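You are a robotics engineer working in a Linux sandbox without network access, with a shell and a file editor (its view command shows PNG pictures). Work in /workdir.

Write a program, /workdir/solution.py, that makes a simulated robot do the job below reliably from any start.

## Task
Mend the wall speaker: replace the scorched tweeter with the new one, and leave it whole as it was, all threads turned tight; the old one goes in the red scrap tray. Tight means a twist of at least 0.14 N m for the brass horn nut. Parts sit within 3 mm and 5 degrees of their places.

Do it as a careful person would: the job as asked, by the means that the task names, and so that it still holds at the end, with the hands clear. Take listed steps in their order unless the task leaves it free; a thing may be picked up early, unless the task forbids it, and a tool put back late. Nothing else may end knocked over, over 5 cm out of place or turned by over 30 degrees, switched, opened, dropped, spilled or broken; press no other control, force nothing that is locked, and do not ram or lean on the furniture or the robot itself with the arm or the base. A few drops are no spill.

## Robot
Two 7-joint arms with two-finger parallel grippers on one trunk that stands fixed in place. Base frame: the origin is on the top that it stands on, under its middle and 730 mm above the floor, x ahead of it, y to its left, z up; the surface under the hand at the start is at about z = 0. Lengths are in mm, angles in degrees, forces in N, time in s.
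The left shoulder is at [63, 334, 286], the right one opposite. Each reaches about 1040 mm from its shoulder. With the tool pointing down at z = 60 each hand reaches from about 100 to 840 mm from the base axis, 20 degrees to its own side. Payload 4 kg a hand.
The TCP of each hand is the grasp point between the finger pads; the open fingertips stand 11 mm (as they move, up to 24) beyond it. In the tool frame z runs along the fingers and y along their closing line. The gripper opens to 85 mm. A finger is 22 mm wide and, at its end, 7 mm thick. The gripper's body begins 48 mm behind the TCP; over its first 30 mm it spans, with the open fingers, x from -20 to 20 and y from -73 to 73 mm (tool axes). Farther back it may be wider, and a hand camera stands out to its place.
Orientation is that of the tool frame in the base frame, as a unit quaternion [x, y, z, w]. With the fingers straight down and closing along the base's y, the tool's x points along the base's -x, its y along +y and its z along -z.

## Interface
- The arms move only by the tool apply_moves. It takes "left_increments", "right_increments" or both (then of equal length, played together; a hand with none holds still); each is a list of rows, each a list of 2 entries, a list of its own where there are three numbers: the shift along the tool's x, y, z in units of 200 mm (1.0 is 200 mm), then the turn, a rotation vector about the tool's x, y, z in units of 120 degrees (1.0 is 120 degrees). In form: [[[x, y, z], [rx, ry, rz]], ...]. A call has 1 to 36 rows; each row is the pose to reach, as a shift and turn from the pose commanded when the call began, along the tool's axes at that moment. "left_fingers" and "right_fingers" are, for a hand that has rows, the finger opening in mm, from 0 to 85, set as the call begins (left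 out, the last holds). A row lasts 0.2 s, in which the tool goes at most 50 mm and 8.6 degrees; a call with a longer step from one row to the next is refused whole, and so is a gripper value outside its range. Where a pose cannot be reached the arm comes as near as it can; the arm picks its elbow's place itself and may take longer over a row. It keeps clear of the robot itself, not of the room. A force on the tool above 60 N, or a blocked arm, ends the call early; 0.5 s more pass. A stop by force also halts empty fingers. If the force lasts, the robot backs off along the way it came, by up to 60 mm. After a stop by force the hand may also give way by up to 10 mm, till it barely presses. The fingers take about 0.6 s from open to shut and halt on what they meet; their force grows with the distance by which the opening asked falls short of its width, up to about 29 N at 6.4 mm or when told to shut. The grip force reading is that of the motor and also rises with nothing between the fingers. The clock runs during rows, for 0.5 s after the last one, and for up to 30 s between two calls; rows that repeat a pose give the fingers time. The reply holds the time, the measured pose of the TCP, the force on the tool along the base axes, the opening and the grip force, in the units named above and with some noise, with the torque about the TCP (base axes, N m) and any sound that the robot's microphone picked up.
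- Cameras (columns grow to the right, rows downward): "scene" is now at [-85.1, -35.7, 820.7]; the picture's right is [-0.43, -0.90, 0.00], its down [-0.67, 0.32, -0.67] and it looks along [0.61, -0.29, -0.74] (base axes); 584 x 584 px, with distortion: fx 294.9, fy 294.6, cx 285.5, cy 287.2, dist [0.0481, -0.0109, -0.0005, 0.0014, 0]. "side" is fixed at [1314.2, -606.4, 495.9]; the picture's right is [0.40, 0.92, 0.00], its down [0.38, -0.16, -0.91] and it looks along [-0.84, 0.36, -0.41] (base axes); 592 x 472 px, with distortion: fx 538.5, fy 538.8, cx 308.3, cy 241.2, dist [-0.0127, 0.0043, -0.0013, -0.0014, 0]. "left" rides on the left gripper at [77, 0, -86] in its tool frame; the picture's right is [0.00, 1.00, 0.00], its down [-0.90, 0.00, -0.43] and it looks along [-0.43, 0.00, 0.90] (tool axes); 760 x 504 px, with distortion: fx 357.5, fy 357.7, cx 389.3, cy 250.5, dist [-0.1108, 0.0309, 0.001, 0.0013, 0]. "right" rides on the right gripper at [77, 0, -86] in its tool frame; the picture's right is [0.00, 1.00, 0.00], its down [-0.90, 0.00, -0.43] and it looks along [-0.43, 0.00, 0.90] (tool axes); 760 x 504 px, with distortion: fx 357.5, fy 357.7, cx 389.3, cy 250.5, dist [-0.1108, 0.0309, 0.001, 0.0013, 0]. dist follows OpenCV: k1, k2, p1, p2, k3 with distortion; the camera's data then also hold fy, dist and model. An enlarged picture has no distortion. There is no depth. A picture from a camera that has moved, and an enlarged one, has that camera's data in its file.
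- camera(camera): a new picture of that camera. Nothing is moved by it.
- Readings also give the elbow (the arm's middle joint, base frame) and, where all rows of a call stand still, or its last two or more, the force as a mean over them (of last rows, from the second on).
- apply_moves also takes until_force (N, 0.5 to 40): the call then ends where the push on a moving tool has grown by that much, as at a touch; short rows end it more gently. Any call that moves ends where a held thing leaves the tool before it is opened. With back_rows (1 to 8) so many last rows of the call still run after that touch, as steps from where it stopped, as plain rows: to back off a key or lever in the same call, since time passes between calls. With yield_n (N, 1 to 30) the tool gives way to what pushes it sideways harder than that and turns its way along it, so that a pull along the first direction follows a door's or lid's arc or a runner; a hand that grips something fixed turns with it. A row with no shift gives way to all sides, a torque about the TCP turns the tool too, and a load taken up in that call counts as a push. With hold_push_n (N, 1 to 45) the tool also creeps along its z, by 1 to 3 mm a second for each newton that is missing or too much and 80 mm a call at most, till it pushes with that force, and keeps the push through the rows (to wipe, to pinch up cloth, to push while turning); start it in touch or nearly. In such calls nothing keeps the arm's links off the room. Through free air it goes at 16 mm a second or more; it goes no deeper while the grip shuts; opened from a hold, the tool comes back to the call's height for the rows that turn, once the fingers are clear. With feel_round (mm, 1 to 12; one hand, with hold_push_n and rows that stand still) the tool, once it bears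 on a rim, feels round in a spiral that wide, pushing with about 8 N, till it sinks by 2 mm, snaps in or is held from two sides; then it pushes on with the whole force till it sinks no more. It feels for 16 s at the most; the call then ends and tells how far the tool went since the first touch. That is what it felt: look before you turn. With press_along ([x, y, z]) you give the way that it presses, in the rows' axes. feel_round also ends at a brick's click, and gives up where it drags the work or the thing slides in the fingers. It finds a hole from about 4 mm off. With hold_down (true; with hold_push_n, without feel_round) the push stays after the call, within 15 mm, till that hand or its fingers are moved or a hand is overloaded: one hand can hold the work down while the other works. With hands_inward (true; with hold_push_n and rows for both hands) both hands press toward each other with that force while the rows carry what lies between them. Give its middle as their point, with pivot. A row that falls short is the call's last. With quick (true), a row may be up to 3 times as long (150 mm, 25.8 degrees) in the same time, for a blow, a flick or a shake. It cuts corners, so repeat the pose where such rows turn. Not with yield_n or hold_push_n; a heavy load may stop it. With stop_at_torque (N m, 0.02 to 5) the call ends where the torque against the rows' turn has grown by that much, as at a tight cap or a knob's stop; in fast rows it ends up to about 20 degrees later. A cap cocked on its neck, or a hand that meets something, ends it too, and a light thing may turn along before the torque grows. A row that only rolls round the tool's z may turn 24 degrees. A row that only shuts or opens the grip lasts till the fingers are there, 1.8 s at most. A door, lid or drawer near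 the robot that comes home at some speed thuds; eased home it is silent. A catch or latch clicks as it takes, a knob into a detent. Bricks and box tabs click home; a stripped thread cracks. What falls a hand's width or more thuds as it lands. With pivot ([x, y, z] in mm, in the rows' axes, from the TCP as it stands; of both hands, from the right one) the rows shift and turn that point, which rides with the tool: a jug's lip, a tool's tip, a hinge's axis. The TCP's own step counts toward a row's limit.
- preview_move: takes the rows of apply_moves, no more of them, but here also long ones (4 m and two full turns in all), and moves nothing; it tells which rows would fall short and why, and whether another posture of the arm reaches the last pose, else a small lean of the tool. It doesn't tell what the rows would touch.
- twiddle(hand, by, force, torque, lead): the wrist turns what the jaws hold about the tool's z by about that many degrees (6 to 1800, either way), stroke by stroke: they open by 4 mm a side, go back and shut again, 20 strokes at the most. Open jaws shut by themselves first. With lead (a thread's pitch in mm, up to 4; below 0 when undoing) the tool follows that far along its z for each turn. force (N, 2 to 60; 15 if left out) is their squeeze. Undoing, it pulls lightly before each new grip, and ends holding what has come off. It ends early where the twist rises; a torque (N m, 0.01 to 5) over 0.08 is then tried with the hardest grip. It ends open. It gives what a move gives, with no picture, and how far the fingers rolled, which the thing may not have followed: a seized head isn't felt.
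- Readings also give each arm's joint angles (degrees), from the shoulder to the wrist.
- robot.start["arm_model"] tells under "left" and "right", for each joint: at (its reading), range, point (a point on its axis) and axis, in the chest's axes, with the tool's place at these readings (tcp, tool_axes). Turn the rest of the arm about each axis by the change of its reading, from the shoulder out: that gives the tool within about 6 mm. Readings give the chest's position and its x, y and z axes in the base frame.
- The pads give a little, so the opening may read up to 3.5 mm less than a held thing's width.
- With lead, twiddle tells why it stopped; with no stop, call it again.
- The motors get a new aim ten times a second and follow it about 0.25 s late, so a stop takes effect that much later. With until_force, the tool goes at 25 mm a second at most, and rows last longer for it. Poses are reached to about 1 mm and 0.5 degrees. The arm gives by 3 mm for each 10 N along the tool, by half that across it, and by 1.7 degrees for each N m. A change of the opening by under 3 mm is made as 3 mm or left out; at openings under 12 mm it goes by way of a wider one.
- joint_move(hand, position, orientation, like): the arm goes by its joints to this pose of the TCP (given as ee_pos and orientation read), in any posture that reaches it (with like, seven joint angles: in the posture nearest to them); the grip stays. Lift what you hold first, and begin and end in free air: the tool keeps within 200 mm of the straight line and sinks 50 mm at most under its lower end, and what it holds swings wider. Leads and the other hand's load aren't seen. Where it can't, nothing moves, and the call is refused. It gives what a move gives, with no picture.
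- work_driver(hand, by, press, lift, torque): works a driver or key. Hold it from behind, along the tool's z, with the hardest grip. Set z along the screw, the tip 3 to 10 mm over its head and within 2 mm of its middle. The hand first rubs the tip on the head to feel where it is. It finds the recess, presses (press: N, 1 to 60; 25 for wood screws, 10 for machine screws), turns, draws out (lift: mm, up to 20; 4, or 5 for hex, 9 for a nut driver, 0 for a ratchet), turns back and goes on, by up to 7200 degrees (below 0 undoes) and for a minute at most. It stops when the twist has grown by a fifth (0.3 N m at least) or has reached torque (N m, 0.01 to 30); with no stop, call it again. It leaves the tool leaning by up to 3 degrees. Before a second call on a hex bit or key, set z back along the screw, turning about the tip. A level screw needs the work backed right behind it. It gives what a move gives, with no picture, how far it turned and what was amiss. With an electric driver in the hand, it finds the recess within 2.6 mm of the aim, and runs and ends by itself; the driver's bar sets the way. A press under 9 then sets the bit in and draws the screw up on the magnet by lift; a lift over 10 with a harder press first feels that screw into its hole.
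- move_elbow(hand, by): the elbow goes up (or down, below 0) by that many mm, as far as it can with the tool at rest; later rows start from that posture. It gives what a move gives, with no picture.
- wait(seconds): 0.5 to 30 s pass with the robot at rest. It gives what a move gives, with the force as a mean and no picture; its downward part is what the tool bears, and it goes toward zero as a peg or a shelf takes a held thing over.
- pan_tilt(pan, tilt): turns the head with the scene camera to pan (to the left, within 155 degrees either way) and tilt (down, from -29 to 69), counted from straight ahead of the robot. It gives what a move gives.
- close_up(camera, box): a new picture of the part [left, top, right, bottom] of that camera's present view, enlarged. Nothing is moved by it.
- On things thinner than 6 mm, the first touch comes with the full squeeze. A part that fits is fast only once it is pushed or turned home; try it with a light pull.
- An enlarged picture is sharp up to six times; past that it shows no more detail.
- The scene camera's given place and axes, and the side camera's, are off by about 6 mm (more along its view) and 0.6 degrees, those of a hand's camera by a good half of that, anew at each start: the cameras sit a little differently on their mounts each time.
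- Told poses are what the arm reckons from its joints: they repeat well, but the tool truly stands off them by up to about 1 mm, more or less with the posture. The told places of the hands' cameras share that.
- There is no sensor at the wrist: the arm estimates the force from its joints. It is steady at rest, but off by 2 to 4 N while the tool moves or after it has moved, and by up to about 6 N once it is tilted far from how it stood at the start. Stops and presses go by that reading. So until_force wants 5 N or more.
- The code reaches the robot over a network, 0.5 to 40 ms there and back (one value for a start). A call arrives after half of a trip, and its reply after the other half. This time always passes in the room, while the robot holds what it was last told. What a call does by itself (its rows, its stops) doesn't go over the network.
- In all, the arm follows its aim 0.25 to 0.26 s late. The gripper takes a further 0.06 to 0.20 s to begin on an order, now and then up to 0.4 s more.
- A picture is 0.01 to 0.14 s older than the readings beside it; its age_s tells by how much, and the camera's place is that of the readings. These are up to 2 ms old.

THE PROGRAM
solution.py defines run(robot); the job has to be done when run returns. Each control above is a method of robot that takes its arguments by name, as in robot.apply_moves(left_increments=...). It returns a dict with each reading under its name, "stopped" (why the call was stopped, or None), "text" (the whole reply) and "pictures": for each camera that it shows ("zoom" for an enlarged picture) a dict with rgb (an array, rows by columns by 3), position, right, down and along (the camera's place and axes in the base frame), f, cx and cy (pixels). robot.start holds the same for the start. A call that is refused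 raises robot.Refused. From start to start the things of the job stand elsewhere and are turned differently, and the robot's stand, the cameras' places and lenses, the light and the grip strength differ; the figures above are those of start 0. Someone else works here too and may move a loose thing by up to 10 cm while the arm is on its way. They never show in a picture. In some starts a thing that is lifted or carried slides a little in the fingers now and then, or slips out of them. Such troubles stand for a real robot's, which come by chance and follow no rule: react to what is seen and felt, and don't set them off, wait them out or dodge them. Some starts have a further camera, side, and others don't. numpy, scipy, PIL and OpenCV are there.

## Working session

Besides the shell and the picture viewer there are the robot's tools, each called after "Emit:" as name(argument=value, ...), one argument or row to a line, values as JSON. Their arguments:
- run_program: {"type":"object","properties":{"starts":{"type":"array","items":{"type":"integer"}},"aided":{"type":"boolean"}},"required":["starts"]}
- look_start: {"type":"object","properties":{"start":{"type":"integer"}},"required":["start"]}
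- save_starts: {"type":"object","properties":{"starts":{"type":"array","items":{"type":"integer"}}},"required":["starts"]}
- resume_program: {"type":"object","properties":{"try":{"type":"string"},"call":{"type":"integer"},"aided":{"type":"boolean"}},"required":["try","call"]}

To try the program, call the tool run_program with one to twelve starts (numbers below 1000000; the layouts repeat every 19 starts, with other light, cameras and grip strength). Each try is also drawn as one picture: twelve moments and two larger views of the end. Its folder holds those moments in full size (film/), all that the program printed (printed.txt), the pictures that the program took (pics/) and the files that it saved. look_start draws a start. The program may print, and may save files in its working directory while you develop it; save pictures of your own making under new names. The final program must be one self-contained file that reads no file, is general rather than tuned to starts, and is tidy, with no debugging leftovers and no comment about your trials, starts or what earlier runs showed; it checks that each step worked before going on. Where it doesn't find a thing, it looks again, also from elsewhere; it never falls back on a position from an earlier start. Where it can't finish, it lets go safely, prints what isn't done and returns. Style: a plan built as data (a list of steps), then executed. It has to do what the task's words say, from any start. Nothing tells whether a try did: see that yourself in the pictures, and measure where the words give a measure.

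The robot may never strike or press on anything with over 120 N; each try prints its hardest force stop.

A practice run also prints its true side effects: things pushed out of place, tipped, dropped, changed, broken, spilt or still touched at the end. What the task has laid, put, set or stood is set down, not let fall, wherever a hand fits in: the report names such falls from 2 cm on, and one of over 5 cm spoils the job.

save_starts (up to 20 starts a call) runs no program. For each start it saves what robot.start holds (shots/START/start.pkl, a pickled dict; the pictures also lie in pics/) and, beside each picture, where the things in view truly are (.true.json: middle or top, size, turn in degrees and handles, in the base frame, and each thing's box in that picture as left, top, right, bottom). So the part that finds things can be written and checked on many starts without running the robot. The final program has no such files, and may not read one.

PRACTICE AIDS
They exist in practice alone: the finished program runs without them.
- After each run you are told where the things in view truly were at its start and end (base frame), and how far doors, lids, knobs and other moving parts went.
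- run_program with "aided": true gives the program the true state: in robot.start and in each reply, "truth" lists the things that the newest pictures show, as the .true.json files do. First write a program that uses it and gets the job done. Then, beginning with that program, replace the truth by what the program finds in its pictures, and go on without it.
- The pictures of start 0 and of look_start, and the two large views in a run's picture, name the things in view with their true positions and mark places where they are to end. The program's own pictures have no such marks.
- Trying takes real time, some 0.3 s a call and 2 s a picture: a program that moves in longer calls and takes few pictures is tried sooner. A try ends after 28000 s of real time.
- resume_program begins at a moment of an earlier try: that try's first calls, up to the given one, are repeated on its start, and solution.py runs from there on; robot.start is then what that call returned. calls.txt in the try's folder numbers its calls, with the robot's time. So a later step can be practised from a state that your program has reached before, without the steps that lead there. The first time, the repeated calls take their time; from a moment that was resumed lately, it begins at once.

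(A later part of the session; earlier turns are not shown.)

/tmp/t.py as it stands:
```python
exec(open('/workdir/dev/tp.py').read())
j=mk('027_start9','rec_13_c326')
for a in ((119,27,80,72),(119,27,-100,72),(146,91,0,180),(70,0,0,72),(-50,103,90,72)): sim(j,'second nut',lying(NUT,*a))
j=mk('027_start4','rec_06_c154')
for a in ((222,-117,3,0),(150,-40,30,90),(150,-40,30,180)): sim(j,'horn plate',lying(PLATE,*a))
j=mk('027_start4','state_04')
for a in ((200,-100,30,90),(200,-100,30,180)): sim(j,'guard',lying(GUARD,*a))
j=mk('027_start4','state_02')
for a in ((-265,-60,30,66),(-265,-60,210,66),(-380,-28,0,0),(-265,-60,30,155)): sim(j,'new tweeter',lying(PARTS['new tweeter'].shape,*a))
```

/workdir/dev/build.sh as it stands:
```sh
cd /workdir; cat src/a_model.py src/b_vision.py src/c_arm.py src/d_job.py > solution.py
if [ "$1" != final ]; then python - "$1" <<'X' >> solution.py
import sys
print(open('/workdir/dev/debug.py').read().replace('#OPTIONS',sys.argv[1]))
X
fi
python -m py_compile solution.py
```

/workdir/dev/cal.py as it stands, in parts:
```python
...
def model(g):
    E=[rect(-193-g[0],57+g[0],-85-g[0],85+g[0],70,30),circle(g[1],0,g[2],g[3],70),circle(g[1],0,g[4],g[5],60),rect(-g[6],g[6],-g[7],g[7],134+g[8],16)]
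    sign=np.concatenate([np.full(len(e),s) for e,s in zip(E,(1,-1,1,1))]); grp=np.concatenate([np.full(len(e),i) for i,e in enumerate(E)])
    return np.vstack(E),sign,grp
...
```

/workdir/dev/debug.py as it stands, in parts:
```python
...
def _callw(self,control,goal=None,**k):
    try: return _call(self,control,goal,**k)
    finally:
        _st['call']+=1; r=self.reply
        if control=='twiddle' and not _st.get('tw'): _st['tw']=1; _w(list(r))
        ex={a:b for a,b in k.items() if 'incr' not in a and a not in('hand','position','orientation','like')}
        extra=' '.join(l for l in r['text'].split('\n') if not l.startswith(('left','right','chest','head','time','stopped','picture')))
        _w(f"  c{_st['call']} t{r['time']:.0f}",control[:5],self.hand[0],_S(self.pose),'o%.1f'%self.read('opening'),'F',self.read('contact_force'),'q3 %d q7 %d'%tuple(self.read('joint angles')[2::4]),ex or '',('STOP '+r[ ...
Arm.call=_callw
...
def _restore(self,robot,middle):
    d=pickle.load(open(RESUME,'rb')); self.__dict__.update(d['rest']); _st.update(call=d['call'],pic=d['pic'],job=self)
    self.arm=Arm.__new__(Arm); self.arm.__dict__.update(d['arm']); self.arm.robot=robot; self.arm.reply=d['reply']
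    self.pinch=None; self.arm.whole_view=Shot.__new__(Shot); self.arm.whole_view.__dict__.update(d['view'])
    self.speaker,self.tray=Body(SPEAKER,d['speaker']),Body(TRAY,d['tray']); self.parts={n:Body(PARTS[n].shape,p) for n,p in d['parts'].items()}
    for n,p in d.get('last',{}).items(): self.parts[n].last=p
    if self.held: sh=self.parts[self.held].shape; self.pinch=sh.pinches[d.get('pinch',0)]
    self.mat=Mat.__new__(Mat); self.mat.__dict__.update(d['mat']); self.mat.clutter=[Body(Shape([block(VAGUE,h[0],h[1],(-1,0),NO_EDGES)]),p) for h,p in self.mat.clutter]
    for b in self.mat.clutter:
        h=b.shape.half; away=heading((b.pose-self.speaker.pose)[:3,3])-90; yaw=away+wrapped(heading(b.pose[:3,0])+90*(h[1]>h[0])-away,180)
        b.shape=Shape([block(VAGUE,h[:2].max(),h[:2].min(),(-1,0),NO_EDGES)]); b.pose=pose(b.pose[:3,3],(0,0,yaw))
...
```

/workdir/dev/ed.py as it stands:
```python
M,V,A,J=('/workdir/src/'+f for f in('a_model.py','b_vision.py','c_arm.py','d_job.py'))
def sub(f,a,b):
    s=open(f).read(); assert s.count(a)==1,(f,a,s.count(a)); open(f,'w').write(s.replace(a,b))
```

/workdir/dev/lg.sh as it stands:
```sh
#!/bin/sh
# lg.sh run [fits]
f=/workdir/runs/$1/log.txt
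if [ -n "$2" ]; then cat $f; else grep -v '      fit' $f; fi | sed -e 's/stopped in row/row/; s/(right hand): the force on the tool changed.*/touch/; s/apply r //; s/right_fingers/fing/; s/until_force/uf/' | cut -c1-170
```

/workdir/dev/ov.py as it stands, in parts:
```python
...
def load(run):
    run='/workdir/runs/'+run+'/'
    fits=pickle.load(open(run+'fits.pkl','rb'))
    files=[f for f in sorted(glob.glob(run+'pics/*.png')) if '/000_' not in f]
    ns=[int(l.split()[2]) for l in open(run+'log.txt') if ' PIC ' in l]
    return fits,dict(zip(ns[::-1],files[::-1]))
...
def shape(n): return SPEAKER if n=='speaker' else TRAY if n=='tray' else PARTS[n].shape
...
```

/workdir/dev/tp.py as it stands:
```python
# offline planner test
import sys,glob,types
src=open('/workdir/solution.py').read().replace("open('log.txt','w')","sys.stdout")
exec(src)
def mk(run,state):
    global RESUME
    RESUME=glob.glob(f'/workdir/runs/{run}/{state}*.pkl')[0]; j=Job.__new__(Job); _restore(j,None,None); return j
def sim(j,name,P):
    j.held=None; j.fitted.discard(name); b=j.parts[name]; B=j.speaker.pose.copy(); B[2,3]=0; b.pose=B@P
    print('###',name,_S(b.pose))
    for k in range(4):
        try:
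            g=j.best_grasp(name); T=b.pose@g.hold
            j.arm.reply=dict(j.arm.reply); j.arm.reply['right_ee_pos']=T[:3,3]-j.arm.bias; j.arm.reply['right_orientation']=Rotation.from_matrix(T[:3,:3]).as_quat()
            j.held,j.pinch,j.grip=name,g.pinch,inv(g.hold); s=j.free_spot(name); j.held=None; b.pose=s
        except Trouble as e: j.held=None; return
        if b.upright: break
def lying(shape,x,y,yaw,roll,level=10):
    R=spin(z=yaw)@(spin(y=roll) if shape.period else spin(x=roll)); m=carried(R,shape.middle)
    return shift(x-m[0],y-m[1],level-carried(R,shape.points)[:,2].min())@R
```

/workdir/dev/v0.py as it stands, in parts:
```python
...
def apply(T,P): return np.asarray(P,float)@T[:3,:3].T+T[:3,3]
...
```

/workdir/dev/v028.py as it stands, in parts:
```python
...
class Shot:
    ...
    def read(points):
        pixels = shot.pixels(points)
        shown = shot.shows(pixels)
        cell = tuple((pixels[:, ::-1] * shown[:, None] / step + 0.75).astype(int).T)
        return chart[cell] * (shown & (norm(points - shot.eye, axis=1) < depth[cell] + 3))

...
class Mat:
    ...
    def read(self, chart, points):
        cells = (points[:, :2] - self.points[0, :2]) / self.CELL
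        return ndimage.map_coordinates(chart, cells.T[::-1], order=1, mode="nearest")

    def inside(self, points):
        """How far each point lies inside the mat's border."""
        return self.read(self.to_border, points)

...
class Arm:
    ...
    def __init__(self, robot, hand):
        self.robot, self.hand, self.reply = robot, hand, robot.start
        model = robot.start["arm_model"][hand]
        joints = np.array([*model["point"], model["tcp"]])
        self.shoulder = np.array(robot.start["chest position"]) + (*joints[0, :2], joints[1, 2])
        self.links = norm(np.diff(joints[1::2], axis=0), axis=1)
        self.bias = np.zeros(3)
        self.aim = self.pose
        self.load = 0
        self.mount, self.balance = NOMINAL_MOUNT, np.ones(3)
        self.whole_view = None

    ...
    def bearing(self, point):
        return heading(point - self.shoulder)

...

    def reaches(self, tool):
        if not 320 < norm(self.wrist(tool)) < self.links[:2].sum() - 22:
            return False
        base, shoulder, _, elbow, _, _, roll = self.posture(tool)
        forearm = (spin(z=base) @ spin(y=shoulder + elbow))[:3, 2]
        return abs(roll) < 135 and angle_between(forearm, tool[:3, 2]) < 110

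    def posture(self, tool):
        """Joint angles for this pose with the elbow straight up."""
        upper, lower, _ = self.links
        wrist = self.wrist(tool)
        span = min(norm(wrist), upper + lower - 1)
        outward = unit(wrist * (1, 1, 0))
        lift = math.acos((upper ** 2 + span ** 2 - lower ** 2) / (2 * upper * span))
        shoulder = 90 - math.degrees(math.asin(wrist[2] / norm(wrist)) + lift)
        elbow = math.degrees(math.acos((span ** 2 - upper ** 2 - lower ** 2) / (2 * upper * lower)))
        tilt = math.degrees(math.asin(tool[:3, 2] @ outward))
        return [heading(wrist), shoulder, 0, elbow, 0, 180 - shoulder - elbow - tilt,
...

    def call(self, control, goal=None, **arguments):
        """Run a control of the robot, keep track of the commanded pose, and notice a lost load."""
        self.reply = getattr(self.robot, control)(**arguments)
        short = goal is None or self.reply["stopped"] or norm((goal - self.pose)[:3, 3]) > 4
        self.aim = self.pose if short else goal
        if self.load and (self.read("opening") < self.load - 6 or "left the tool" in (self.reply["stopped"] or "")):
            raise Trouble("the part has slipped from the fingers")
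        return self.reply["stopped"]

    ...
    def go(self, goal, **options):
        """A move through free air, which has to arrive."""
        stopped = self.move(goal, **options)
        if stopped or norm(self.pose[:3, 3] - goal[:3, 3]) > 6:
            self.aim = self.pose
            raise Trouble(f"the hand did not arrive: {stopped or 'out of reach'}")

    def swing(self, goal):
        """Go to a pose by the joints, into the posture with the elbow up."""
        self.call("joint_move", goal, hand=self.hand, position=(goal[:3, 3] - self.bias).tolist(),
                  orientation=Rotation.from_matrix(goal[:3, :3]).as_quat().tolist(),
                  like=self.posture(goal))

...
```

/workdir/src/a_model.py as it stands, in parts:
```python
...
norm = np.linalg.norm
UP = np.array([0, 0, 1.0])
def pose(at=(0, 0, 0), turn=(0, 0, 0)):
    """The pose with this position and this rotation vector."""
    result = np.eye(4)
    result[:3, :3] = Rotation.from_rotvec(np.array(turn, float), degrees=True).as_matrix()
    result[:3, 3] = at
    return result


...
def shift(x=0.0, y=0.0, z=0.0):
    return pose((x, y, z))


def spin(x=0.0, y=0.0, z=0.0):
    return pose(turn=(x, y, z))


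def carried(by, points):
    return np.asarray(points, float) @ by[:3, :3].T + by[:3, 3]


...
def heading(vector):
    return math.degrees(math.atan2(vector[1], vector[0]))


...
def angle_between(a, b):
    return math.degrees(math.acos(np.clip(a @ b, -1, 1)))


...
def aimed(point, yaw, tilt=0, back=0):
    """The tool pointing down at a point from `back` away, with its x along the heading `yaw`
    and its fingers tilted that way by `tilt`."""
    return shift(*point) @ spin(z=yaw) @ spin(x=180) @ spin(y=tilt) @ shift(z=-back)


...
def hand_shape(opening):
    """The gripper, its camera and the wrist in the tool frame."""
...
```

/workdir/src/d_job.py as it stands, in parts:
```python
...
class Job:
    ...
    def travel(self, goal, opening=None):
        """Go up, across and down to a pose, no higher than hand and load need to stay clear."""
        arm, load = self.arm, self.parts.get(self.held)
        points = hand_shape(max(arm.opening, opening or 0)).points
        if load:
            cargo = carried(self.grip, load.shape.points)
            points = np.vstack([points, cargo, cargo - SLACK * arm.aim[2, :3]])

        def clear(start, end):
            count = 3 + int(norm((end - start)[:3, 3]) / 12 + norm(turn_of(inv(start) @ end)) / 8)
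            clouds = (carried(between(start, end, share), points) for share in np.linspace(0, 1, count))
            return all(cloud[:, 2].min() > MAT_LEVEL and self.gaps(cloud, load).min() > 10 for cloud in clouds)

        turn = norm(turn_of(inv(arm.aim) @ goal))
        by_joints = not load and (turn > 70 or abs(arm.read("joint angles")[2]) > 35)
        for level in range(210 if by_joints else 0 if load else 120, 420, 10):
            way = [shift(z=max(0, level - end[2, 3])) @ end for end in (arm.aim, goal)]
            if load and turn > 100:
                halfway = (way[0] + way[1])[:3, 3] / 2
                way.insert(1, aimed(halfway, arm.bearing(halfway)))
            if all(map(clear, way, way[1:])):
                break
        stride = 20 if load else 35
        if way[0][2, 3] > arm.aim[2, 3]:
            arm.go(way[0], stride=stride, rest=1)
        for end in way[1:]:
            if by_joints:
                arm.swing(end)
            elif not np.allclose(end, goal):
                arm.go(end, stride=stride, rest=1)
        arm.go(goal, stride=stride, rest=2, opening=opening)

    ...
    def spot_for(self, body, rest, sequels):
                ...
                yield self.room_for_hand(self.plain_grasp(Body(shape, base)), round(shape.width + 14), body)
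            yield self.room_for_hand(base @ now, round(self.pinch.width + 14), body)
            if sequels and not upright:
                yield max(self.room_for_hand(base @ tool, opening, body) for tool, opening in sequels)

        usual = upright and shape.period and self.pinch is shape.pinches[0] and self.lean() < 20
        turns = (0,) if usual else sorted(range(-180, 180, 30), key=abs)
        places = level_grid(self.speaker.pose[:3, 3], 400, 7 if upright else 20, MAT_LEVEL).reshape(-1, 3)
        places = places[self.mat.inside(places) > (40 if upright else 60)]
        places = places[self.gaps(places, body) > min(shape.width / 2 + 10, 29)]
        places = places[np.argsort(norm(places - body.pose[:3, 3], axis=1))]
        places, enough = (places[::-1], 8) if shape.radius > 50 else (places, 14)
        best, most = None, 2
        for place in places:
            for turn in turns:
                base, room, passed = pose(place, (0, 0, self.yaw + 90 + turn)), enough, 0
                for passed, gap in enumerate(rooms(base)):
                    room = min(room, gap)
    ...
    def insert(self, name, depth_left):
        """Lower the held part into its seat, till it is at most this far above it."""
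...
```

Emit:
resume_program(
  try="027_start9",
  call=326,
)

```text
start 9: the program ran to its end; ended at 1378 s after 67 calls; force stops 0; side effects: none; picture: runs/030_start9/film.png
truly, at the start (base frame, mm): new tweeter middle [834.0, -658.0, 29.0], turned -59.0 degrees; tweeter spacer ring middle [615.0, -406.0, 88.0], turned 135.0 degrees; horn plate middle [615.0, -406.0, 90.0], turned 135.0 degrees; brass horn nut middle [649.0, -372.0, 110.0], turned 135.0 degrees; brass horn nut middle [581.0, -440.0, 110.0], turned 135.0 degrees; tweeter guard middle [615.0, -406.0, 98.0], turned 135.0 degrees; scorched tweeter middle [615.0, -406.0, 73.0], turned 135.0 degrees; horn scrap top [408.0, -271.0, 14.0], turned 135.0 degrees; speaker leaflet middle [466.0, -595.0, 173.0], turned 135.0 degrees; repair work board middle [581.0, -479.0, 20.0], turned 135.0 degrees; red scrap tray middle [408.0, -271.0, 25.0], turned 135.0 degrees; wall speaker middle [663.0, -454.0, 61.0], turned 135.0 degrees
truly, at the end (base frame, mm): new tweeter middle [615.0, -406.0, 73.0], turned -90.0 degrees; tweeter spacer ring middle [614.0, -405.0, 88.0], turned 135.0 degrees; horn plate middle [615.0, -406.0, 90.0], turned 135.0 degrees; brass horn nut middle [648.0, -372.0, 110.0], turned 68.0 degrees; brass horn nut middle [580.0, -440.0, 110.0], turned -170.0 degrees; tweeter guard middle [468.0, -119.0, 47.0], turned 135.0 degrees; scorched tweeter middle [411.0, -268.0, 33.0], turned 135.0 degrees; horn scrap top [408.0, -271.0, 14.0], turned 135.0 degrees; wall speaker middle [662.0, -454.0, 61.0], turned 135.0 degrees; repair work board middle [581.0, -479.0, 20.0], turned 135.0 degrees; speaker leaflet middle [466.0, -595.0, 173.0], turned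 135.0 degrees; red scrap tray middle [408.0, -271.0, 25.0], turned 135.0 degrees; clip microphone box middle [444.0, 484.0, 16.0], turned 49.0 degrees
The speaker is mended.
real s 222
```

```bash
cd /workdir && sh dev/lg.sh 030_start9 | cut -c1-150
```

```text
> recover second nut
  c327 t1086 wait r [4.5 47.3 167.2 y-88.2 t0.3 -0.2] o0.0 F [-0.4, 0.6, -1.1] q3 -1 q7 58 {'seconds': 1}  
> let_go
  c328 t1087 [4.5 47.3 167.2 y-88.2 t0.3 -0.2] o14.0 F [-0.2, 0.6, -1.1] q3 -1 q7 58 {'fing': 14.0}  
  c329 t1088 [4.2 47.7 197.1 y-88.2 t0.3 -0.1] o14.0 F [-0.5, -1.2, -1.2] q3 -1 q7 58   
  c330 t1090 [3.7 47.6 242.0 y-88.2 t0.3 -0.2] o14.0 F [0.3, 0.5, -1.2] q3 -1 q7 58   
  c331 t1091 [-0.8 -0.4 289.6 y-90.1 t0.0 0.0] o84.8 F [0.5, -1.5, -0.7] q3 0 q7 52 {'fing': 85.0}  
  c332 PIC 82 zoom 1.0
=== step 13 call 332
> screw_on second nut
> approach second nut
> search second nut
  c333 t1093 [-66.1 47.8 250.0 y-90.1 t0.0 0.0] o84.8 F [-0.5, 0.0, -0.8] q3 0 q7 60 {'fing': 85.0}  
  c334 PIC 83 zoom 1.0
  c335 t1095 [74.2 47.5 249.9 y-90.1 t0.0 0.0] o84.8 F [0.1, 0.5, -1.5] q3 -2 q7 51 {'fing': 85.0}  
  c336 PIC 84 zoom 1.0
  c337 t1102 [56.3 33.5 139.2 y-141.8 t5.0 -0.2] o84.8 F [0.3, -0.7, -0.4] q3 9 q7 6 {'fing': 85.0}  
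  c338 PIC 85 zoom 2.3
  c339 t1105 [188.5 26.7 139.8 y-90.1 t0.0 0.0] o84.8 F [-0.1, -1.4, -1.0] q3 -5 q7 36 {'fing': 85.0}  
  c340 PIC 86 zoom 2.3
      found [119.2 27.4 20.2 y-84.9 t0.6 -72.7] tilt 73 low 10.1 cpu 10.1
> best_grasp second nut
      pinch 0 [129.2 28.3 37.1 y5.3 t-17.7 -0.0] 46 cpu 0.1
  c341 t1112 [188.6 26.5 210.4 y-90.2 t0.1 0.0] o84.8 F [-0.1, 0.2, -1.7] q3 -5 q7 37   
  c342 t1116 joint r [159.3 31.3 209.4 y5.5 t-17.7 0.0] o84.8 F [0.4, -0.8, -1.2] q3 10 q7 118   
  c343 t1118 [159.5 31.7 131.9 y5.3 t-17.7 0.0] o46.0 F [0.0, 0.4, -1.0] q3 11 q7 113 {'fing': 46.0}  
  c344 PIC 87 zoom 1.0
  c345 t1120 [138.8 29.4 67.4 y5.3 t-17.7 0.0] o46.0 F [-0.6, 0.0, -0.7] q3 14 q7 113   
  c346 PIC 88 zoom 1.0
  c347 t1121 [138.5 29.3 65.3 y6.0 t-17.7 -0.0] o46.0 F [-0.5, 0.5, -0.3] q3 14 q7 113   
  c348 t1124 [128.9 28.8 36.4 y6.0 t-17.7 -0.0] o46.0 F [0.8, 0.1, -1.6] q3 14 q7 112 {'uf': 6}  
  c349 PIC 89 zoom 1.0
> close_on second nut
  c350 t1125 [129.1 28.5 36.6 y6.0 t-17.7 -0.0] o20.0 F [1.0, 0.6, -1.8] q3 14 q7 112 {'fing': 0.0}  
  c351 PIC 90 zoom 2.3
     grip [-13.53   0.23  25.37] lean 55.0 seen [-13.94   0.24  25.69]
  c352 t1127 [129.4 28.7 49.1 y5.9 t-17.8 0.1] o20.0 F [-0.6, 0.8, -2.0] q3 14 q7 113 {'uf': 25}  
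> lay_aside second nut
> free_spot second nut
      [99.2 -118.6 10.0 y-120.0 t0.0 0.0] tool [110.4 -125.1 35.6 y149.4 t54.9 -0.5] cpu 15.0
> put
  c353 t1147 [119.8 -48.4 53.2 y-129.8 t-0.2 -0.0] o20.0 F [0.2, 0.1, -1.2] q3 34 q7 27   
  c354 t1151 [110.9 -124.6 57.6 y149.8 t54.9 -0.3] o20.0 F [-0.6, 0.9, -2.8] q3 84 q7 -81   
> check_grip
  c355 PIC 91 zoom 2.3
     grip [-13.53   0.23  25.37] lean 55.0 seen [-13.94   0.24  25.69]
  c356 t1151 [110.7 -124.9 50.6 y149.8 t54.9 -0.2] o20.0 F [0.1, 0.5, -2.4] q3 83 q7 -82   
  c357 t1154 [110.1 -125.3 36.3 y149.7 t54.9 -0.4] o20.0 F [-1.3, 1.3, -1.9] q3 82 q7 -83 {'uf': 5} STOP row 9 touch
  c358 t1155 [110.2 -125.3 36.3 y149.7 t54.9 -0.4] o20.0 F [-1.8, 1.6, -1.4] q3 82 q7 -83 {'uf': 5} STOP row 3 touch
> let_go
  c359 t1156 [110.2 -125.3 36.2 y149.7 t54.9 -0.4] o34.0 F [-1.5, 1.6, -2.2] q3 82 q7 -83 {'fing': 34.0}  
  c360 t1158 [132.2 -137.4 53.6 y149.8 t54.9 -0.3] o34.0 F [-0.8, -0.2, -2.4] q3 83 q7 -84   
  c361 t1159 [164.0 -155.4 79.3 y149.7 t54.9 -0.4] o34.0 F [-0.1, 0.7, -3.6] q3 84 q7 -86   
  c362 PIC 92 zoom 1.0
> approach second nut
> best_grasp second nut
      pinch 0 [99.0 -119.2 46.0 y-90.0 t0.0 0.0] 46 cpu 0.0
  c363 t1161 [164.2 -155.4 210.0 y149.8 t54.9 -0.3] o34.0 F [0.0, 0.0, -3.4] q3 89 q7 -79   
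  c364 t1167 joint r [99.2 -119.3 210.4 y-90.0 t-0.1 -0.0] o34.0 F [-0.3, -0.7, -0.4] q3 1 q7 37   
  c365 t1168 [99.0 -119.1 145.5 y-90.0 t-0.1 -0.0] o46.0 F [-0.3, -1.2, -0.7] q3 0 q7 37 {'fing': 46.0}  
  c366 PIC 93 zoom 1.0
  c367 t1170 [98.6 -118.2 78.1 y-90.0 t-0.1 -0.0] o46.0 F [0.7, 0.2, -0.7] q3 0 q7 37   
  c368 PIC 94 zoom 1.0
  c369 t1171 [98.6 -118.2 76.3 y-90.0 t-0.1 -0.0] o46.0 F [1.0, -0.2, -0.7] q3 0 q7 37   
  c370 t1174 [98.6 -118.5 45.7 y-90.0 t-0.1 -0.0] o46.0 F [-0.5, -0.6, -0.6] q3 0 q7 37 {'uf': 6}  
  c371 PIC 95 zoom 1.0
> close_on second nut
  c372 t1176 [98.7 -118.5 45.7 y-90.0 t-0.1 -0.0] o21.2 F [-0.7, -0.7, -0.6] q3 0 q7 37 {'fing': 0.0}  
  c373 PIC 96 zoom 2.3
     grip [ 0.21  0.   35.8 ] lean 0.1 seen [ 0.48  0.   35.27]
  c374 t1178 [99.0 -118.3 58.3 y-90.0 t-0.1 -0.0] o21.2 F [-0.8, -1.1, -1.0] q3 0 q7 37 {'uf': 25}  
> insert second nut
  c375 t1180 [98.9 -118.1 160.0 y-90.0 t-0.1 -0.0] o21.2 F [0.5, -1.2, -1.4] q3 0 q7 37   
  c376 t1183 [0.1 48.1 169.2 y-90.0 t-0.1 -0.0] o21.2 F [0.8, -0.3, -1.0] q3 0 q7 56   
  c377 PIC 97 zoom 1.0
> check_grip
  c378 PIC 98 zoom 2.3
     grip [ 0.21  0.   35.8 ] lean 0.1 seen [ 0.48  0.   35.27]
  c379 t1184 [0.1 48.3 151.7 y-90.0 t-0.1 -0.0] o21.2 F [-0.4, -0.4, -0.1] q3 0 q7 56   
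  c380 t1186 [-0.1 48.3 140.2 y-90.0 t-0.1 -0.0] o21.2 F [0.7, -0.2, -0.8] q3 0 q7 56 {'uf': 5} STOP row 6 touch
  c381 t1187 [-0.1 48.3 140.2 y-90.0 t-0.1 -0.0] o21.2 F [0.7, -0.3, -0.9] q3 0 q7 56 {'uf': 5} STOP row 3 touch
['stopped', 'text', 'time', 'left_ee_pos', 'left_orientation', 'left_contact_force', 'left_mean force', 'left_torque', 'left_opening', 'left_gripper_f
  c382 t1235 twidd r [-0.1 49.2 138.9 y90.1 t-0.4 0.3] o32.5 F [0.6, -0.5, -1.7] q3 37 q7 -100 {'by': 720, 'lead': 1.0, 'force': 20, 'torque': 0.25}  
  c383 t1236 [0.2 48.2 136.8 y90.1 t-0.0 -0.3] o32.5 F [1.0, 0.5, -1.3] q3 37 q7 -101   
  c384 t1294 twidd r [0.3 48.0 134.8 y90.0 t-0.2 -0.4] o32.0 F [1.0, -0.2, -0.2] q3 34 q7 -102 {'by': 720, 'lead': 1.0, 'force': 20, 'torque': 0.25}  
  c385 t1295 [-0.1 48.0 133.9 y90.0 t-0.3 0.0] o32.0 F [1.1, -0.2, -0.4] q3 34 q7 -102   
  c386 t1352 twidd r [0.1 47.9 132.1 y89.9 t0.1 -0.3] o32.5 F [0.4, -0.1, -0.6] q3 34 q7 -103 {'by': 720, 'lead': 1.0, 'force': 20, 'torque': 0.25}  f
  c387 t1354 [-0.2 47.9 134.2 y89.9 t-0.4 0.2] o32.5 F [0.7, 0.1, 0.0] q3 34 q7 -102   
  c388 t1365 twidd r [0.0 47.8 133.9 y76.5 t-0.6 -0.2] o31.2 F [-0.1, -1.4, -0.7] q3 37 q7 -114 {'by': 720, 'lead': 1.0, 'force': 20, 'torque': 0.25} 
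  c389 t1366 [0.2 47.8 164.4 y76.5 t-0.7 -0.2] o31.2 F [0.0, -0.4, -0.7] q3 38 q7 -115   
  c390 t1368 [-0.3 48.6 210.6 y76.5 t-0.6 -0.2] o31.2 F [0.5, -0.6, -1.0] q3 39 q7 -117   
  c391 t1377 joint r [-0.3 48.1 209.8 y-90.1 t-0.2 -0.2] o31.2 F [0.1, -1.3, -0.8] q3 -1 q7 56   
  c392 t1378 [0.1 47.6 178.8 y-90.1 t-0.2 -0.2] o31.2 F [-0.3, -0.8, -0.6] q3 -1 q7 55   
> check_seated second nut
  c393 PIC 99 zoom 1.0
```

```bash
cd /workdir && ls shots | head -3; python - <<'X'
import pickle,glob,numpy as np
from scipy.spatial.transform import Rotation as R
np.set_printoptions(suppress=True,precision=2,linewidth=200)
s=pickle.load(open(sorted(glob.glob('shots/*/start.pkl'))[0],'rb'))
for h in('right','left'):
    m=s['arm_model'][h]
    for k,v in m.items(): print(h,k,np.array(v).tolist())
    # zero pose
    Rm=np.array(m['tool_axes']).T; ax=np.array(m['axis'],float); at=np.array(m['at'])
    Q=R.identity(); out=[]
    for i in range(7):
        a=Q.apply(ax[i]); out.append(a); Q=R.from_rotvec(-np.radians(at[i])*a)*Q
    print('axes at zero',np.array(out)); print('tool at zero',Q.as_matrix()@Rm)
X
```

```text
0
1
10
right at [7.57, 9.01, 37.47, 84.75, -5.45, 88.09, -150.12]
right range [[-175.0, 175.0], [-126.0, 126.0], [-175.0, 175.0], [2.0, 145.0], [-175.0, 175.0], [-117.0, 117.0], [-175.0, 175.0]]
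right point [[60.0, -330.0, -128.3], [60.7, -335.3, 0.0], [94.2, -337.3, 207.8], [130.0, -327.5, 415.0], [314.0, -425.3, 407.4], [406.0, -477.7, 403.9], [406.0, -477.6, 236.4]]
right axis [[0.0, 0.0, 1.0], [-0.1317, 0.9913, 0.0], [-0.1552, -0.0206, -0.9877], [0.4912, 0.8658, -0.0953], [-0.8677, 0.4959, 0.0335], [0.4962, 0.8682, -0.0004], [0.0003, 0.0003, 1.0]]
right slides [False, False, False, False, False, False, False]
right tcp [406.0, -477.6, 94.4]
right tool_axes [[-1.0, -0.0024, 0.0003], [-0.0024, 1.0, -0.0003], [-0.0003, -0.0003, -1.0]]
axes at zero [[ 0.  0.  1.]
 [ 0.  1.  0.]
 [ 0.  0. -1.]
 [ 0.  1. -0.]
 [-0. -0. -1.]
 [ 0.  1. -0.]
 [-0. -0. -1.]]
tool at zero [[-1. -0.  0.]
 [ 0. -1.  0.]
 [ 0.  0.  1.]]
left at [33.19, 42.12, -6.42, 44.55, 4.33, 93.48, 142.28]
left range [[-175.0, 175.0], [-126.0, 126.0], [-175.0, 175.0], [2.0, 145.0], [-175.0, 175.0], [-117.0, 117.0], [-175.0, 175.0]]
left point [[60.0, 330.0, -128.3], [62.9, 334.5, 0.0], [184.5, 262.6, 156.1], [298.7, 180.3, 312.6], [459.3, 48.1, 325.8], [542.9, -16.7, 332.3], [542.9, -16.8, 164.8]]
left axis [[0.0, 0.0, -1.0], [0.5475, 0.8368, 0.0], [0.5612, -0.3672, 0.7418], [0.6135, 0.7861, -0.075], [0.7897, -0.6104, 0.061], [0.6116, 0.7912, 0.0004], [0.0006, 0.0001, -1.0]]
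left slides [False, False, False, False, False, False, False]
left tcp [543.0, -16.8, 22.8]
left tool_axes [[-1.0, -0.0004, -0.0006], [-0.0004, 1.0, 0.0001], [0.0006, 0.0001, -1.0]]
axes at zero [[ 0.  0. -1.]
 [ 0.  1.  0.]
 [-0. -0.  1.]
 [ 0.  1.  0.]
 [ 0.  0.  1.]
 [ 0.  1.  0.]
 [-0.  0.  1.]]
tool at zero [[-1. -0. -0.]
 [ 0. -1.  0.]
 [-0.  0.  1.]]
```

```bash
cd /workdir && cat > /tmp/e.py <<'X'
exec(open('dev/ed.py').read())
s=open(A).read()
a=s.index("    def reaches("); b=s.index("    def call(")
s=s[:a]+'''    def reaches(self, tool):
        return (320 < norm(self.wrist(tool)) < self.links[:2].sum() - 22
                and (abs(self.posture(tool)[4:]) < (100, 110, 135)).all())

    def posture(self, tool):
        """Joint angles for this pose with the elbow straight up."""
        upper, lower, _ = self.links
        wrist = self.wrist(tool)
        span = min(norm(wrist), upper + lower - 1)
        lift = math.acos((upper ** 2 + span ** 2 - lower ** 2) / (2 * upper * span))
        shoulder = 90 - math.degrees(math.asin(wrist[2] / norm(wrist)) + lift)
        elbow = math.degrees(math.acos((span ** 2 - upper ** 2 - lower ** 2) / (2 * upper * lower)))
        hand = (spin(z=heading(wrist)) @ spin(y=shoulder + elbow)).T @ tool
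        return self.senses * (heading(wrist), shoulder, 0, elbow,
                              -heading(hand[:3, 2]), angle_between(hand[:3, 2], UP), heading(hand[2]))

'''+s[b:]
open(A,'w').write(s)
sub(A,"        self.bias = np.zeros(3)\n","        self.senses = np.resize([np.sign(model[\"axis\"][0][2]), 1], 7)\n        self.bias = np.zeros(3)\n")
sub(A,"like=self.posture(goal))","like=self.posture(goal).tolist())")
sub(J,'''        """Go up, across and down to a pose, no higher than hand and load need to stay clear."""
        arm, load = self.arm, self.parts.get(self.held)
        points = hand_shape(max(arm.opening, opening or 0)).points
        if load:
            cargo = carried(self.grip, load.shape.points)
''','''        """Go up, across and down to a pose, no higher than hand and load need to stay clear.
        Wide turns and those that would swing the elbow out are made by the joints, higher up."""
        arm, load = self.arm, self.parts.get(self.held)
        points, overhang = hand_shape(max(arm.opening, opening or 0)).points, 0
        if load:
            cargo = carried(self.grip, load.shape.points)
            overhang = round(norm(cargo, axis=1).max())
''')
sub(J,'''        by_joints = not load and (turn > 70 or abs(arm.read("joint angles")[2]) > 35)
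        for level in range(210 if by_joints else 0 if load else 120, 420, 10):
            way = [shift(z=max(0, level - end[2, 3])) @ end for end in (arm.aim, goal)]
            if load and turn > 100:
                halfway = (way[0] + way[1])[:3, 3] / 2
                way.insert(1, aimed(halfway, arm.bearing(halfway)))
            if all(map(clear, way, way[1:])):
                break
        stride = 20 if load else 35
        if way[0][2, 3] > arm.aim[2, 3]:
            arm.go(way[0], stride=stride, rest=1)
        for end in way[1:]:
            if by_joints:
                arm.swing(end)
            elif not np.allclose(end, goal):
                arm.go(end, stride=stride, rest=1)
''','''        askew = abs(arm.posture(goal)[4] - arm.posture(arm.aim)[4]) > 30
        by_joints = askew or (turn > 100 if load else turn > 70 or abs(arm.read("joint angles")[2]) > 35)
        for level in range(210 + overhang if by_joints else 0 if load else 120, 420, 10):
            start, end = (shift(z=max(0, level - low[2, 3])) @ low for low in (arm.aim, goal))
            if clear(start, end):
                break
        stride = 20 if load else 35
        if start[2, 3] > arm.aim[2, 3]:
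            arm.go(start, stride=stride, rest=1)
        if by_joints:
            arm.swing(end)
        elif end[2, 3] > goal[2, 3]:
            arm.go(end, stride=stride, rest=1)
''')
s=open('dev/debug.py').read()
s=s.replace("self.arm.robot=robot;","self.arm.robot=robot; self.arm.senses=np.ones(7);")
s=s.replace("'q3 %d q7 %d'%tuple(self.read('joint angles')[2::4])","'q3 %d q5 %d q7 %d'%tuple(self.read('joint angles')[2::2])")
open('dev/debug.py','w').write(s)
X
python /tmp/e.py && sh dev/build.sh "" && cat > /tmp/t3.py <<'X'
exec(open('/workdir/dev/tp.py').read())
j=mk('027_start9','rec_13_c326'); B=j.speaker.pose.copy(); B[2,3]=0
for p,y,t in (((99,-119,210),-90,0),((0,48,210),90,0),((110,-125,36),150,55),((180,-94,36),-60,55),((-373,-24,41),-150,40),((159,31,209),5.5,-17.7)):
    T=B@aimed(p,y,t); print(p,y,t,j.arm.posture(T),j.arm.reaches(T),j.arm.reaches(shift(z=220)@T))
X
python /tmp/t3.py; time python /tmp/t.py 2>&1 | grep -v '^>'
```

```text
(99, -119, 210) -90 0 [ 7.77 40.45  0.   65.54  0.   74.01 37.13] True False
(0, 48, 210) 90 0 [ -11.94   34.68    0.     76.27   -0.     69.05 -123.17] True True
(110, -125, 36) 150 55 [  33.74   67.83    0.     69.5    53.04   75.97 -138.61] False True
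(180, -94, 36) -60 55 [-16.52  57.23   0.   105.44 -76.92  57.22 159.25] False True
(-373, -24, 41) -150 40 [-22.89  75.08   0.    36.61 -10.36  28.97  15.06] True False
(159, 31, 209) 5.5 -17.7 [ 12.03  14.55   0.   112.48  20.23  43.58 114.77] True True
### second nut [108.0 28.9 16.4 y80.0 t0.0 72.0]
      pinch 0 [129.9 25.1 37.1 y-10.0 t-22.0 0.0] 46 cpu 0.1
      [79.4 -118.6 10.0 y-120.0 t0.0 0.0] tool [90.5 -125.1 37.5 y150.0 t50.0 0.0] cpu 17.0
### second nut [130.0 25.1 16.4 y-100.0 t0.0 72.0]
      pinch 0 [119.0 27.0 37.0 y-10.0 t-18.0 0.0] 46 cpu 0.2
      [135.7 -46.2 20.4 y-150.0 t0.0 -90.0] tool [144.2 -60.9 36.6 y120.0 t0.0 0.0] cpu 1.3
      pinch 0 [148.8 -68.9 36.8 y-60.0 t-35.0 -0.0] 46 cpu 0.0
      [94.3 -143.4 10.0 y-120.0 t0.0 0.0] tool [108.5 -151.5 36.3 y150.0 t55.0 0.0] cpu 16.5
### second nut [146.0 91.0 33.4 y0.0 t0.0 0.0]
      pinch 0 [154.0 86.4 36.8 y-30.0 t-35.0 -0.0] 46 cpu 0.1
      [-333.4 -103.6 20.4 y-30.0 t0.0 90.0] tool [-331.7 -100.7 29.7 y-120.0 t55.0 -0.0] cpu 3.7
      pinch 0 [-335.7 -107.6 34.8 y-120.0 t50.0 0.0] 46 cpu 0.1
      [-319.2 -89.5 20.4 y-30.0 t0.0 90.0] tool [-321.5 -93.5 34.8 y-120.0 t50.0 -0.0] cpu 2.0
      pinch 0 [-322.0 -94.3 35.7 y-120.0 t45.0 0.0] 46 cpu 0.1
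      [-305.1 -75.3 20.4 y-30.0 t0.0 90.0] tool [-307.9 -80.1 35.7 y-120.0 t45.0 -0.0] cpu 2.2
      pinch 0 [-308.4 -81.0 36.3 y-120.0 t40.0 0.0] 46 cpu 0.1
      [-291.0 -61.1 20.4 y-30.0 t0.0 90.0] tool [-294.3 -66.8 36.3 y-120.0 t40.0 -0.0] cpu 2.2
### second nut [70.0 11.1 16.4 y0.0 t0.0 72.0]
      pinch 1 [73.5 5.4 40.6 y176.9 t9.5 -18.0] 47 cpu 1.7
      [135.7 -46.2 20.4 y-150.0 t0.0 -90.0] tool [135.5 -61.2 40.6 y-150.0 t-20.0 0.0] cpu 1.2
      pinch 0 [148.8 -68.9 36.8 y-60.0 t-35.0 -0.0] 46 cpu 0.0
      [94.3 -143.4 10.0 y-120.0 t0.0 0.0] tool [108.5 -151.5 36.3 y150.0 t55.0 0.0] cpu 15.4
### second nut [-61.1 103.0 16.4 y90.0 t0.0 72.0]
      pinch 1 [-55.7 105.4 40.0 y-91.5 t4.8 -18.0] 47 cpu 1.5
      [149.8 -60.3 20.4 y-150.0 t0.0 -90.0] tool [148.9 -75.3 39.6 y-150.0 t-25.0 0.0] cpu 2.4
      pinch 0 [163.0 -83.0 36.8 y-60.0 t-35.0 -0.0] 46 cpu 0.0
      [94.3 -143.4 10.0 y-120.0 t0.0 0.0] tool [108.5 -151.5 36.3 y150.0 t55.0 0.0] cpu 14.4
### horn plate [222.0 -117.0 10.0 y3.0 t0.0 0.0]
      pinch 1 [222.0 -117.0 59.5 y-177.0 t0.0 0.0] 75 cpu 0.1
      [123.8 -34.4 10.0 y-90.0 t0.0 0.0] tool [123.8 -34.4 59.5 y-90.0 t-0.0 0.0] cpu 8.8
### horn plate [133.1 -49.8 37.0 y30.0 t-90.0 0.0]
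      pinch 1 [168.2 -29.5 49.3 y-150.0 t-0.0 -0.0] 75 cpu 0.0
      [260.2 -98.4 37.0 y-0.0 t90.0 0.0] tool [219.7 -98.4 49.3 y-0.0 t0.0 0.0] cpu 0.9
      pinch 1 [210.6 -98.4 47.1 y180.0 t-35.0 0.0] 75 cpu 0.1
      [-341.8 103.1 10.0 y150.0 t0.0 0.0] tool [-333.0 98.1 59.6 y150.0 t55.0 0.0] cpu 18.3
### horn plate [150.0 -40.0 49.0 y-150.0 t-0.0 0.0]
      pinch 0 [150.0 -40.0 38.8 y-60.0 t0.0 -0.0] 61 cpu 0.2
      [198.3 -112.7 49.0 y-150.0 t-0.0 0.0] tool [198.3 -112.7 38.8 y120.0 t0.0 -0.0] cpu 2.8
      pinch 0 [197.2 -110.9 38.6 y-60.0 t10.0 -0.0] 78 cpu 0.1
      [127.4 -42.1 49.0 y-90.0 t-0.0 0.0] tool [129.4 -42.1 38.6 y180.0 t10.0 0.0] cpu 2.7
      pinch 2 [175.4 -51.3 54.1 y-90.0 t-35.0 -0.0] 46 cpu 0.0
      [-322.9 130.9 37.0 y150.0 t-90.0 0.0] tool [-342.4 86.7 46.2 y150.0 t55.0 -0.0] cpu 1.7
      pinch 2 [-344.9 88.1 49.3 y150.0 t40.0 0.0] 46 cpu 0.1
      [201.0 -108.3 37.0 y150.0 t-90.0 0.0] tool [179.0 -151.0 49.3 y150.0 t40.0 0.0] cpu 2.3
### guard [167.8 -118.6 36.5 y30.0 t-90.0 0.0]
      pinch 1 [232.8 -161.9 50.3 y30.0 t-35.0 0.0] 33 cpu 0.0
      [-361.2 -75.0 10.0 y-0.0 t0.0 0.0] tool [-347.4 -5.0 44.7 y180.0 t55.0 0.0] cpu 19.1
### guard [200.0 -100.0 84.3 y-150.0 t-0.0 0.0]
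      pinch 1 [243.4 -155.8 73.1 y30.0 t-35.0 -0.0] 33 cpu 0.0
      [-268.6 -43.0 84.3 y-0.0 t-0.0 0.0] tool [-258.9 -113.0 73.1 y-0.0 t-35.0 -0.0] cpu 4.0
      pinch 1 [-258.9 -113.0 73.1 y-0.0 t-35.0 -0.0] 33 cpu 0.1
      [-268.6 -43.0 84.3 y-0.0 t-0.0 0.0] tool [-258.9 -113.0 73.1 y-0.0 t-35.0 -0.0] cpu 5.2
      pinch 1 [-258.9 -113.0 73.1 y-0.0 t-35.0 -0.0] 33 cpu 0.0
      [-268.6 -43.0 84.3 y-0.0 t-0.0 0.0] tool [-258.9 -113.0 73.1 y-0.0 t-35.0 -0.0] cpu 5.1
      pinch 1 [-258.9 -113.0 73.1 y-0.0 t-35.0 -0.0] 33 cpu 0.0
      [-268.6 -43.0 84.3 y-0.0 t-0.0 0.0] tool [-258.9 -113.0 73.1 y-0.0 t-35.0 -0.0] cpu 5.2
### new tweeter [-273.7 -45.0 27.7 y30.0 t0.0 66.0]
!  best_grasp Trouble('the hand cannot get at the new tweeter')
### new tweeter [-256.3 -75.0 27.7 y-150.0 t0.0 66.0]
      pinch 0 [-264.3 -52.0 47.2 y139.1 t-11.4 -27.2] 64 cpu 0.0
      [54.7 -143.4 10.0 y-120.0 t0.0 0.0] tool [62.8 -148.1 39.8 y150.0 t50.0 0.0] cpu 1.2
### new tweeter [-380.0 -28.0 10.0 y-0.0 t0.0 0.0]
      pinch 0 [-373.2 -24.1 41.3 y-150.0 t40.0 0.0] 76 cpu 0.1
      [54.7 -143.4 10.0 y-120.0 t0.0 0.0] tool [61.5 -147.3 41.3 y150.0 t40.0 0.0] cpu 1.7
### new tweeter [-269.0 -53.0 46.9 y30.0 t0.0 25.0]
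      pinch 0 [-260.0 -58.9 41.9 y-23.0 t-16.0 17.4] 76 cpu 0.1
      [-315.6 -83.2 35.8 y-30.0 t0.0 90.0] tool [-320.9 -90.0 43.9 y-120.0 t55.0 -0.0] cpu 1.7
      pinch 0 [-322.3 -94.8 44.4 y-120.0 t45.0 0.0] 76 cpu 0.0
      [-301.5 -69.0 35.8 y-30.0 t0.0 90.0] tool [-308.2 -80.6 44.4 y-120.0 t45.0 -0.0] cpu 1.6
      pinch 0 [-308.6 -81.3 45.1 y-120.0 t40.0 0.0] 76 cpu 0.0
      [132.1 -96.4 35.8 y30.0 t0.0 90.0] tool [139.2 -108.7 45.1 y-60.0 t40.0 -0.0] cpu 1.7
      pinch 0 [146.6 -121.5 45.7 y-60.0 t-35.0 0.0] 76 cpu 0.0
      [89.4 -138.4 10.0 y-120.0 t0.0 0.0] tool [98.0 -143.4 39.0 y150.0 t55.0 0.0] cpu 6.5
real	2m54.970s
user	2m54.621s
sys	0m0.079s
```

```bash
cd /workdir && cat > /tmp/e.py <<'X'
exec(open('dev/ed.py').read())
sub(A,'''        return (320 < norm(self.wrist(tool)) < self.links[:2].sum() - 22
                and (abs(self.posture(tool)[4:]) < (100, 110, 135)).all())
''','''        return 300 < norm(self.wrist(tool)) < self.reach and (abs(self.posture(tool)[4:]) < (120, 110, 165)).all()
''')
sub(A,"        self.senses =","        self.reach = self.links[:2].sum() - 22\n        self.senses =")
sub(J,"        places = places[self.mat.inside(places) > (40 if upright else 60)]\n","        places = places[norm((places - self.arm.shoulder)[:, :2], axis=1) < self.arm.reach]\n        places = places[self.mat.inside(places) > (40 if upright else 60)]\n")
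s=open('dev/debug.py').read()
s=s.replace("self.arm.senses=np.ones(7);","self.arm.senses=np.ones(7); self.arm.reach=self.arm.links[:2].sum()-22;")
open('dev/debug.py','w').write(s)
X
python /tmp/e.py && sh dev/build.sh "" ; time python /tmp/t.py 2>&1 | grep -v '^>'
```

```text
### second nut [108.0 28.9 16.4 y80.0 t0.0 72.0]
      pinch 0 [129.9 25.1 37.1 y-10.0 t-22.0 0.0] 46 cpu 0.1
      [123.8 -14.6 10.0 y-150.0 t0.0 0.0] tool [130.2 -25.8 37.5 y120.0 t50.0 0.0] cpu 2.8
### second nut [130.0 25.1 16.4 y-100.0 t0.0 72.0]
      pinch 0 [119.0 27.0 37.0 y-10.0 t-18.0 0.0] 46 cpu 0.2
      [141.5 -16.3 20.4 y-180.0 t0.0 -90.0] tool [141.5 -33.3 36.6 y90.0 t0.0 0.0] cpu 1.0
      pinch 0 [141.5 -42.6 36.8 y-90.0 t-35.0 -0.0] 46 cpu 0.0
      [138.6 -19.5 10.0 y-150.0 t0.0 0.0] tool [146.8 -33.7 36.3 y120.0 t55.0 0.0] cpu 0.2
### second nut [146.0 91.0 33.4 y0.0 t0.0 0.0]
      pinch 0 [154.0 86.4 36.8 y-30.0 t-35.0 -0.0] 46 cpu 0.1
      [178.2 -88.5 20.4 y30.0 t0.0 90.0] tool [176.5 -85.6 29.7 y-60.0 t55.0 -0.0] cpu 1.5
      pinch 0 [191.3 -111.3 36.8 y-60.0 t-35.0 -0.0] 46 cpu 0.1
      [188.3 -108.5 10.0 y30.0 t0.0 0.0] tool [180.1 -94.4 36.3 y-60.0 t55.0 0.0] cpu 1.6
### second nut [70.0 11.1 16.4 y0.0 t0.0 72.0]
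      pinch 1 [73.5 5.4 40.6 y176.9 t9.5 -18.0] 47 cpu 1.9
      [135.7 -46.2 20.4 y-150.0 t0.0 -90.0] tool [135.5 -61.2 40.6 y-150.0 t-20.0 0.0] cpu 1.4
      pinch 0 [148.8 -68.9 36.8 y-60.0 t-35.0 -0.0] 46 cpu 0.0
      [138.6 -29.4 10.0 y-150.0 t0.0 0.0] tool [146.8 -43.6 36.3 y120.0 t55.0 0.0] cpu 0.9
### second nut [-61.1 103.0 16.4 y90.0 t0.0 72.0]
      pinch 1 [-55.7 105.4 40.0 y-91.5 t4.8 -18.0] 47 cpu 1.7
      [149.8 -60.3 20.4 y-150.0 t0.0 -90.0] tool [148.9 -75.3 39.6 y-150.0 t-25.0 0.0] cpu 2.1
      pinch 0 [163.0 -83.0 36.8 y-60.0 t-35.0 -0.0] 46 cpu 0.0
      [138.6 -29.4 10.0 y-150.0 t0.0 0.0] tool [146.8 -43.6 36.3 y120.0 t55.0 0.0] cpu 3.1
### horn plate [222.0 -117.0 10.0 y3.0 t0.0 0.0]
      pinch 1 [222.0 -117.0 59.5 y-177.0 t0.0 0.0] 75 cpu 0.2
      [123.8 -34.4 10.0 y-90.0 t0.0 0.0] tool [123.8 -34.4 59.5 y-90.0 t-0.0 0.0] cpu 2.4
### horn plate [133.1 -49.8 37.0 y30.0 t-90.0 0.0]
      pinch 1 [168.2 -29.5 49.3 y-150.0 t-0.0 -0.0] 75 cpu 0.1
      [260.2 -98.4 37.0 y-0.0 t90.0 0.0] tool [219.7 -98.4 49.3 y-0.0 t0.0 0.0] cpu 0.3
      pinch 1 [210.6 -98.4 47.1 y180.0 t-35.0 0.0] 75 cpu 0.1
      [128.8 -59.1 10.0 y150.0 t0.0 0.0] tool [137.6 -64.1 59.6 y150.0 t55.0 0.0] cpu 3.2
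### horn plate [150.0 -40.0 49.0 y-150.0 t-0.0 0.0]
      pinch 0 [150.0 -40.0 38.8 y-60.0 t0.0 -0.0] 61 cpu 0.2
      [198.3 -112.7 49.0 y-30.0 t-0.0 0.0] tool [198.3 -112.7 38.8 y-120.0 t0.0 -0.0] cpu 0.4
      pinch 2 [182.2 -158.8 54.1 y-30.0 t-35.0 -0.0] 46 cpu 0.1
      [202.6 -81.6 37.0 y120.0 t90.0 0.0] tool [158.5 -101.2 46.2 y-60.0 t55.0 0.0] cpu 1.7
      pinch 2 [163.9 -110.5 52.5 y-60.0 t15.0 0.0] 46 cpu 0.1
      [141.6 -75.7 37.0 y-90.0 t90.0 0.0] tool [189.6 -70.1 52.5 y90.0 t15.0 0.0] cpu 0.6
      pinch 1 [141.6 -26.1 47.1 y90.0 t-35.0 0.0] 75 cpu 0.0
      [208.2 -118.3 10.0 y-60.0 t0.0 0.0] tool [203.1 -109.6 59.6 y-60.0 t55.0 0.0] cpu 3.1
### guard [167.8 -118.6 36.5 y30.0 t-90.0 0.0]
      pinch 1 [232.8 -161.9 50.3 y30.0 t-35.0 0.0] 33 cpu 0.0
      [277.4 -88.5 10.0 y-30.0 t0.0 0.0] tool [324.3 -34.8 44.7 y150.0 t55.0 0.0] cpu 4.2
### guard [200.0 -100.0 84.3 y-150.0 t-0.0 0.0]
      pinch 1 [243.4 -155.8 73.1 y30.0 t-35.0 -0.0] 33 cpu 0.0
      [236.2 -52.1 36.5 y120.0 t90.0 0.0] tool [181.1 -96.8 46.2 y-60.0 t55.0 0.0] cpu 0.7
      pinch 1 [314.1 -47.1 50.3 y-60.0 t-35.0 0.0] 33 cpu 0.0
      [108.9 0.2 10.0 y180.0 t0.0 0.0] tool [122.7 -69.8 44.7 y180.0 t55.0 0.0] cpu 3.2
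### new tweeter [-273.7 -45.0 27.7 y30.0 t0.0 66.0]
!  best_grasp Trouble('the hand cannot get at the new tweeter')
### new tweeter [-256.3 -75.0 27.7 y-150.0 t0.0 66.0]
      pinch 0 [-264.3 -52.0 47.2 y139.1 t-11.4 -27.2] 64 cpu 0.0
      [54.7 -143.4 10.0 y-120.0 t0.0 0.0] tool [62.8 -148.1 39.8 y150.0 t50.0 0.0] cpu 0.7
### new tweeter [-380.0 -28.0 10.0 y-0.0 t0.0 0.0]
      pinch 0 [-373.2 -24.1 41.3 y-150.0 t40.0 0.0] 76 cpu 0.1
      [54.7 -143.4 10.0 y-120.0 t0.0 0.0] tool [61.5 -147.3 41.3 y150.0 t40.0 0.0] cpu 1.1
### new tweeter [-269.0 -53.0 46.9 y30.0 t0.0 25.0]
      pinch 0 [-260.0 -58.9 41.9 y-23.0 t-16.0 17.4] 76 cpu 0.2
      [188.7 -96.3 35.8 y30.0 t0.0 90.0] tool [192.0 -104.3 43.9 y-60.0 t55.0 -0.0] cpu 1.0
      pinch 0 [203.2 -121.4 45.7 y-60.0 t-35.0 0.0] 76 cpu 0.0
      [188.3 -98.6 10.0 y-90.0 t0.0 0.0] tool [198.2 -98.6 39.0 y180.0 t55.0 0.0] cpu 0.1
real	0m43.142s
user	0m43.211s
sys	0m0.081s
```

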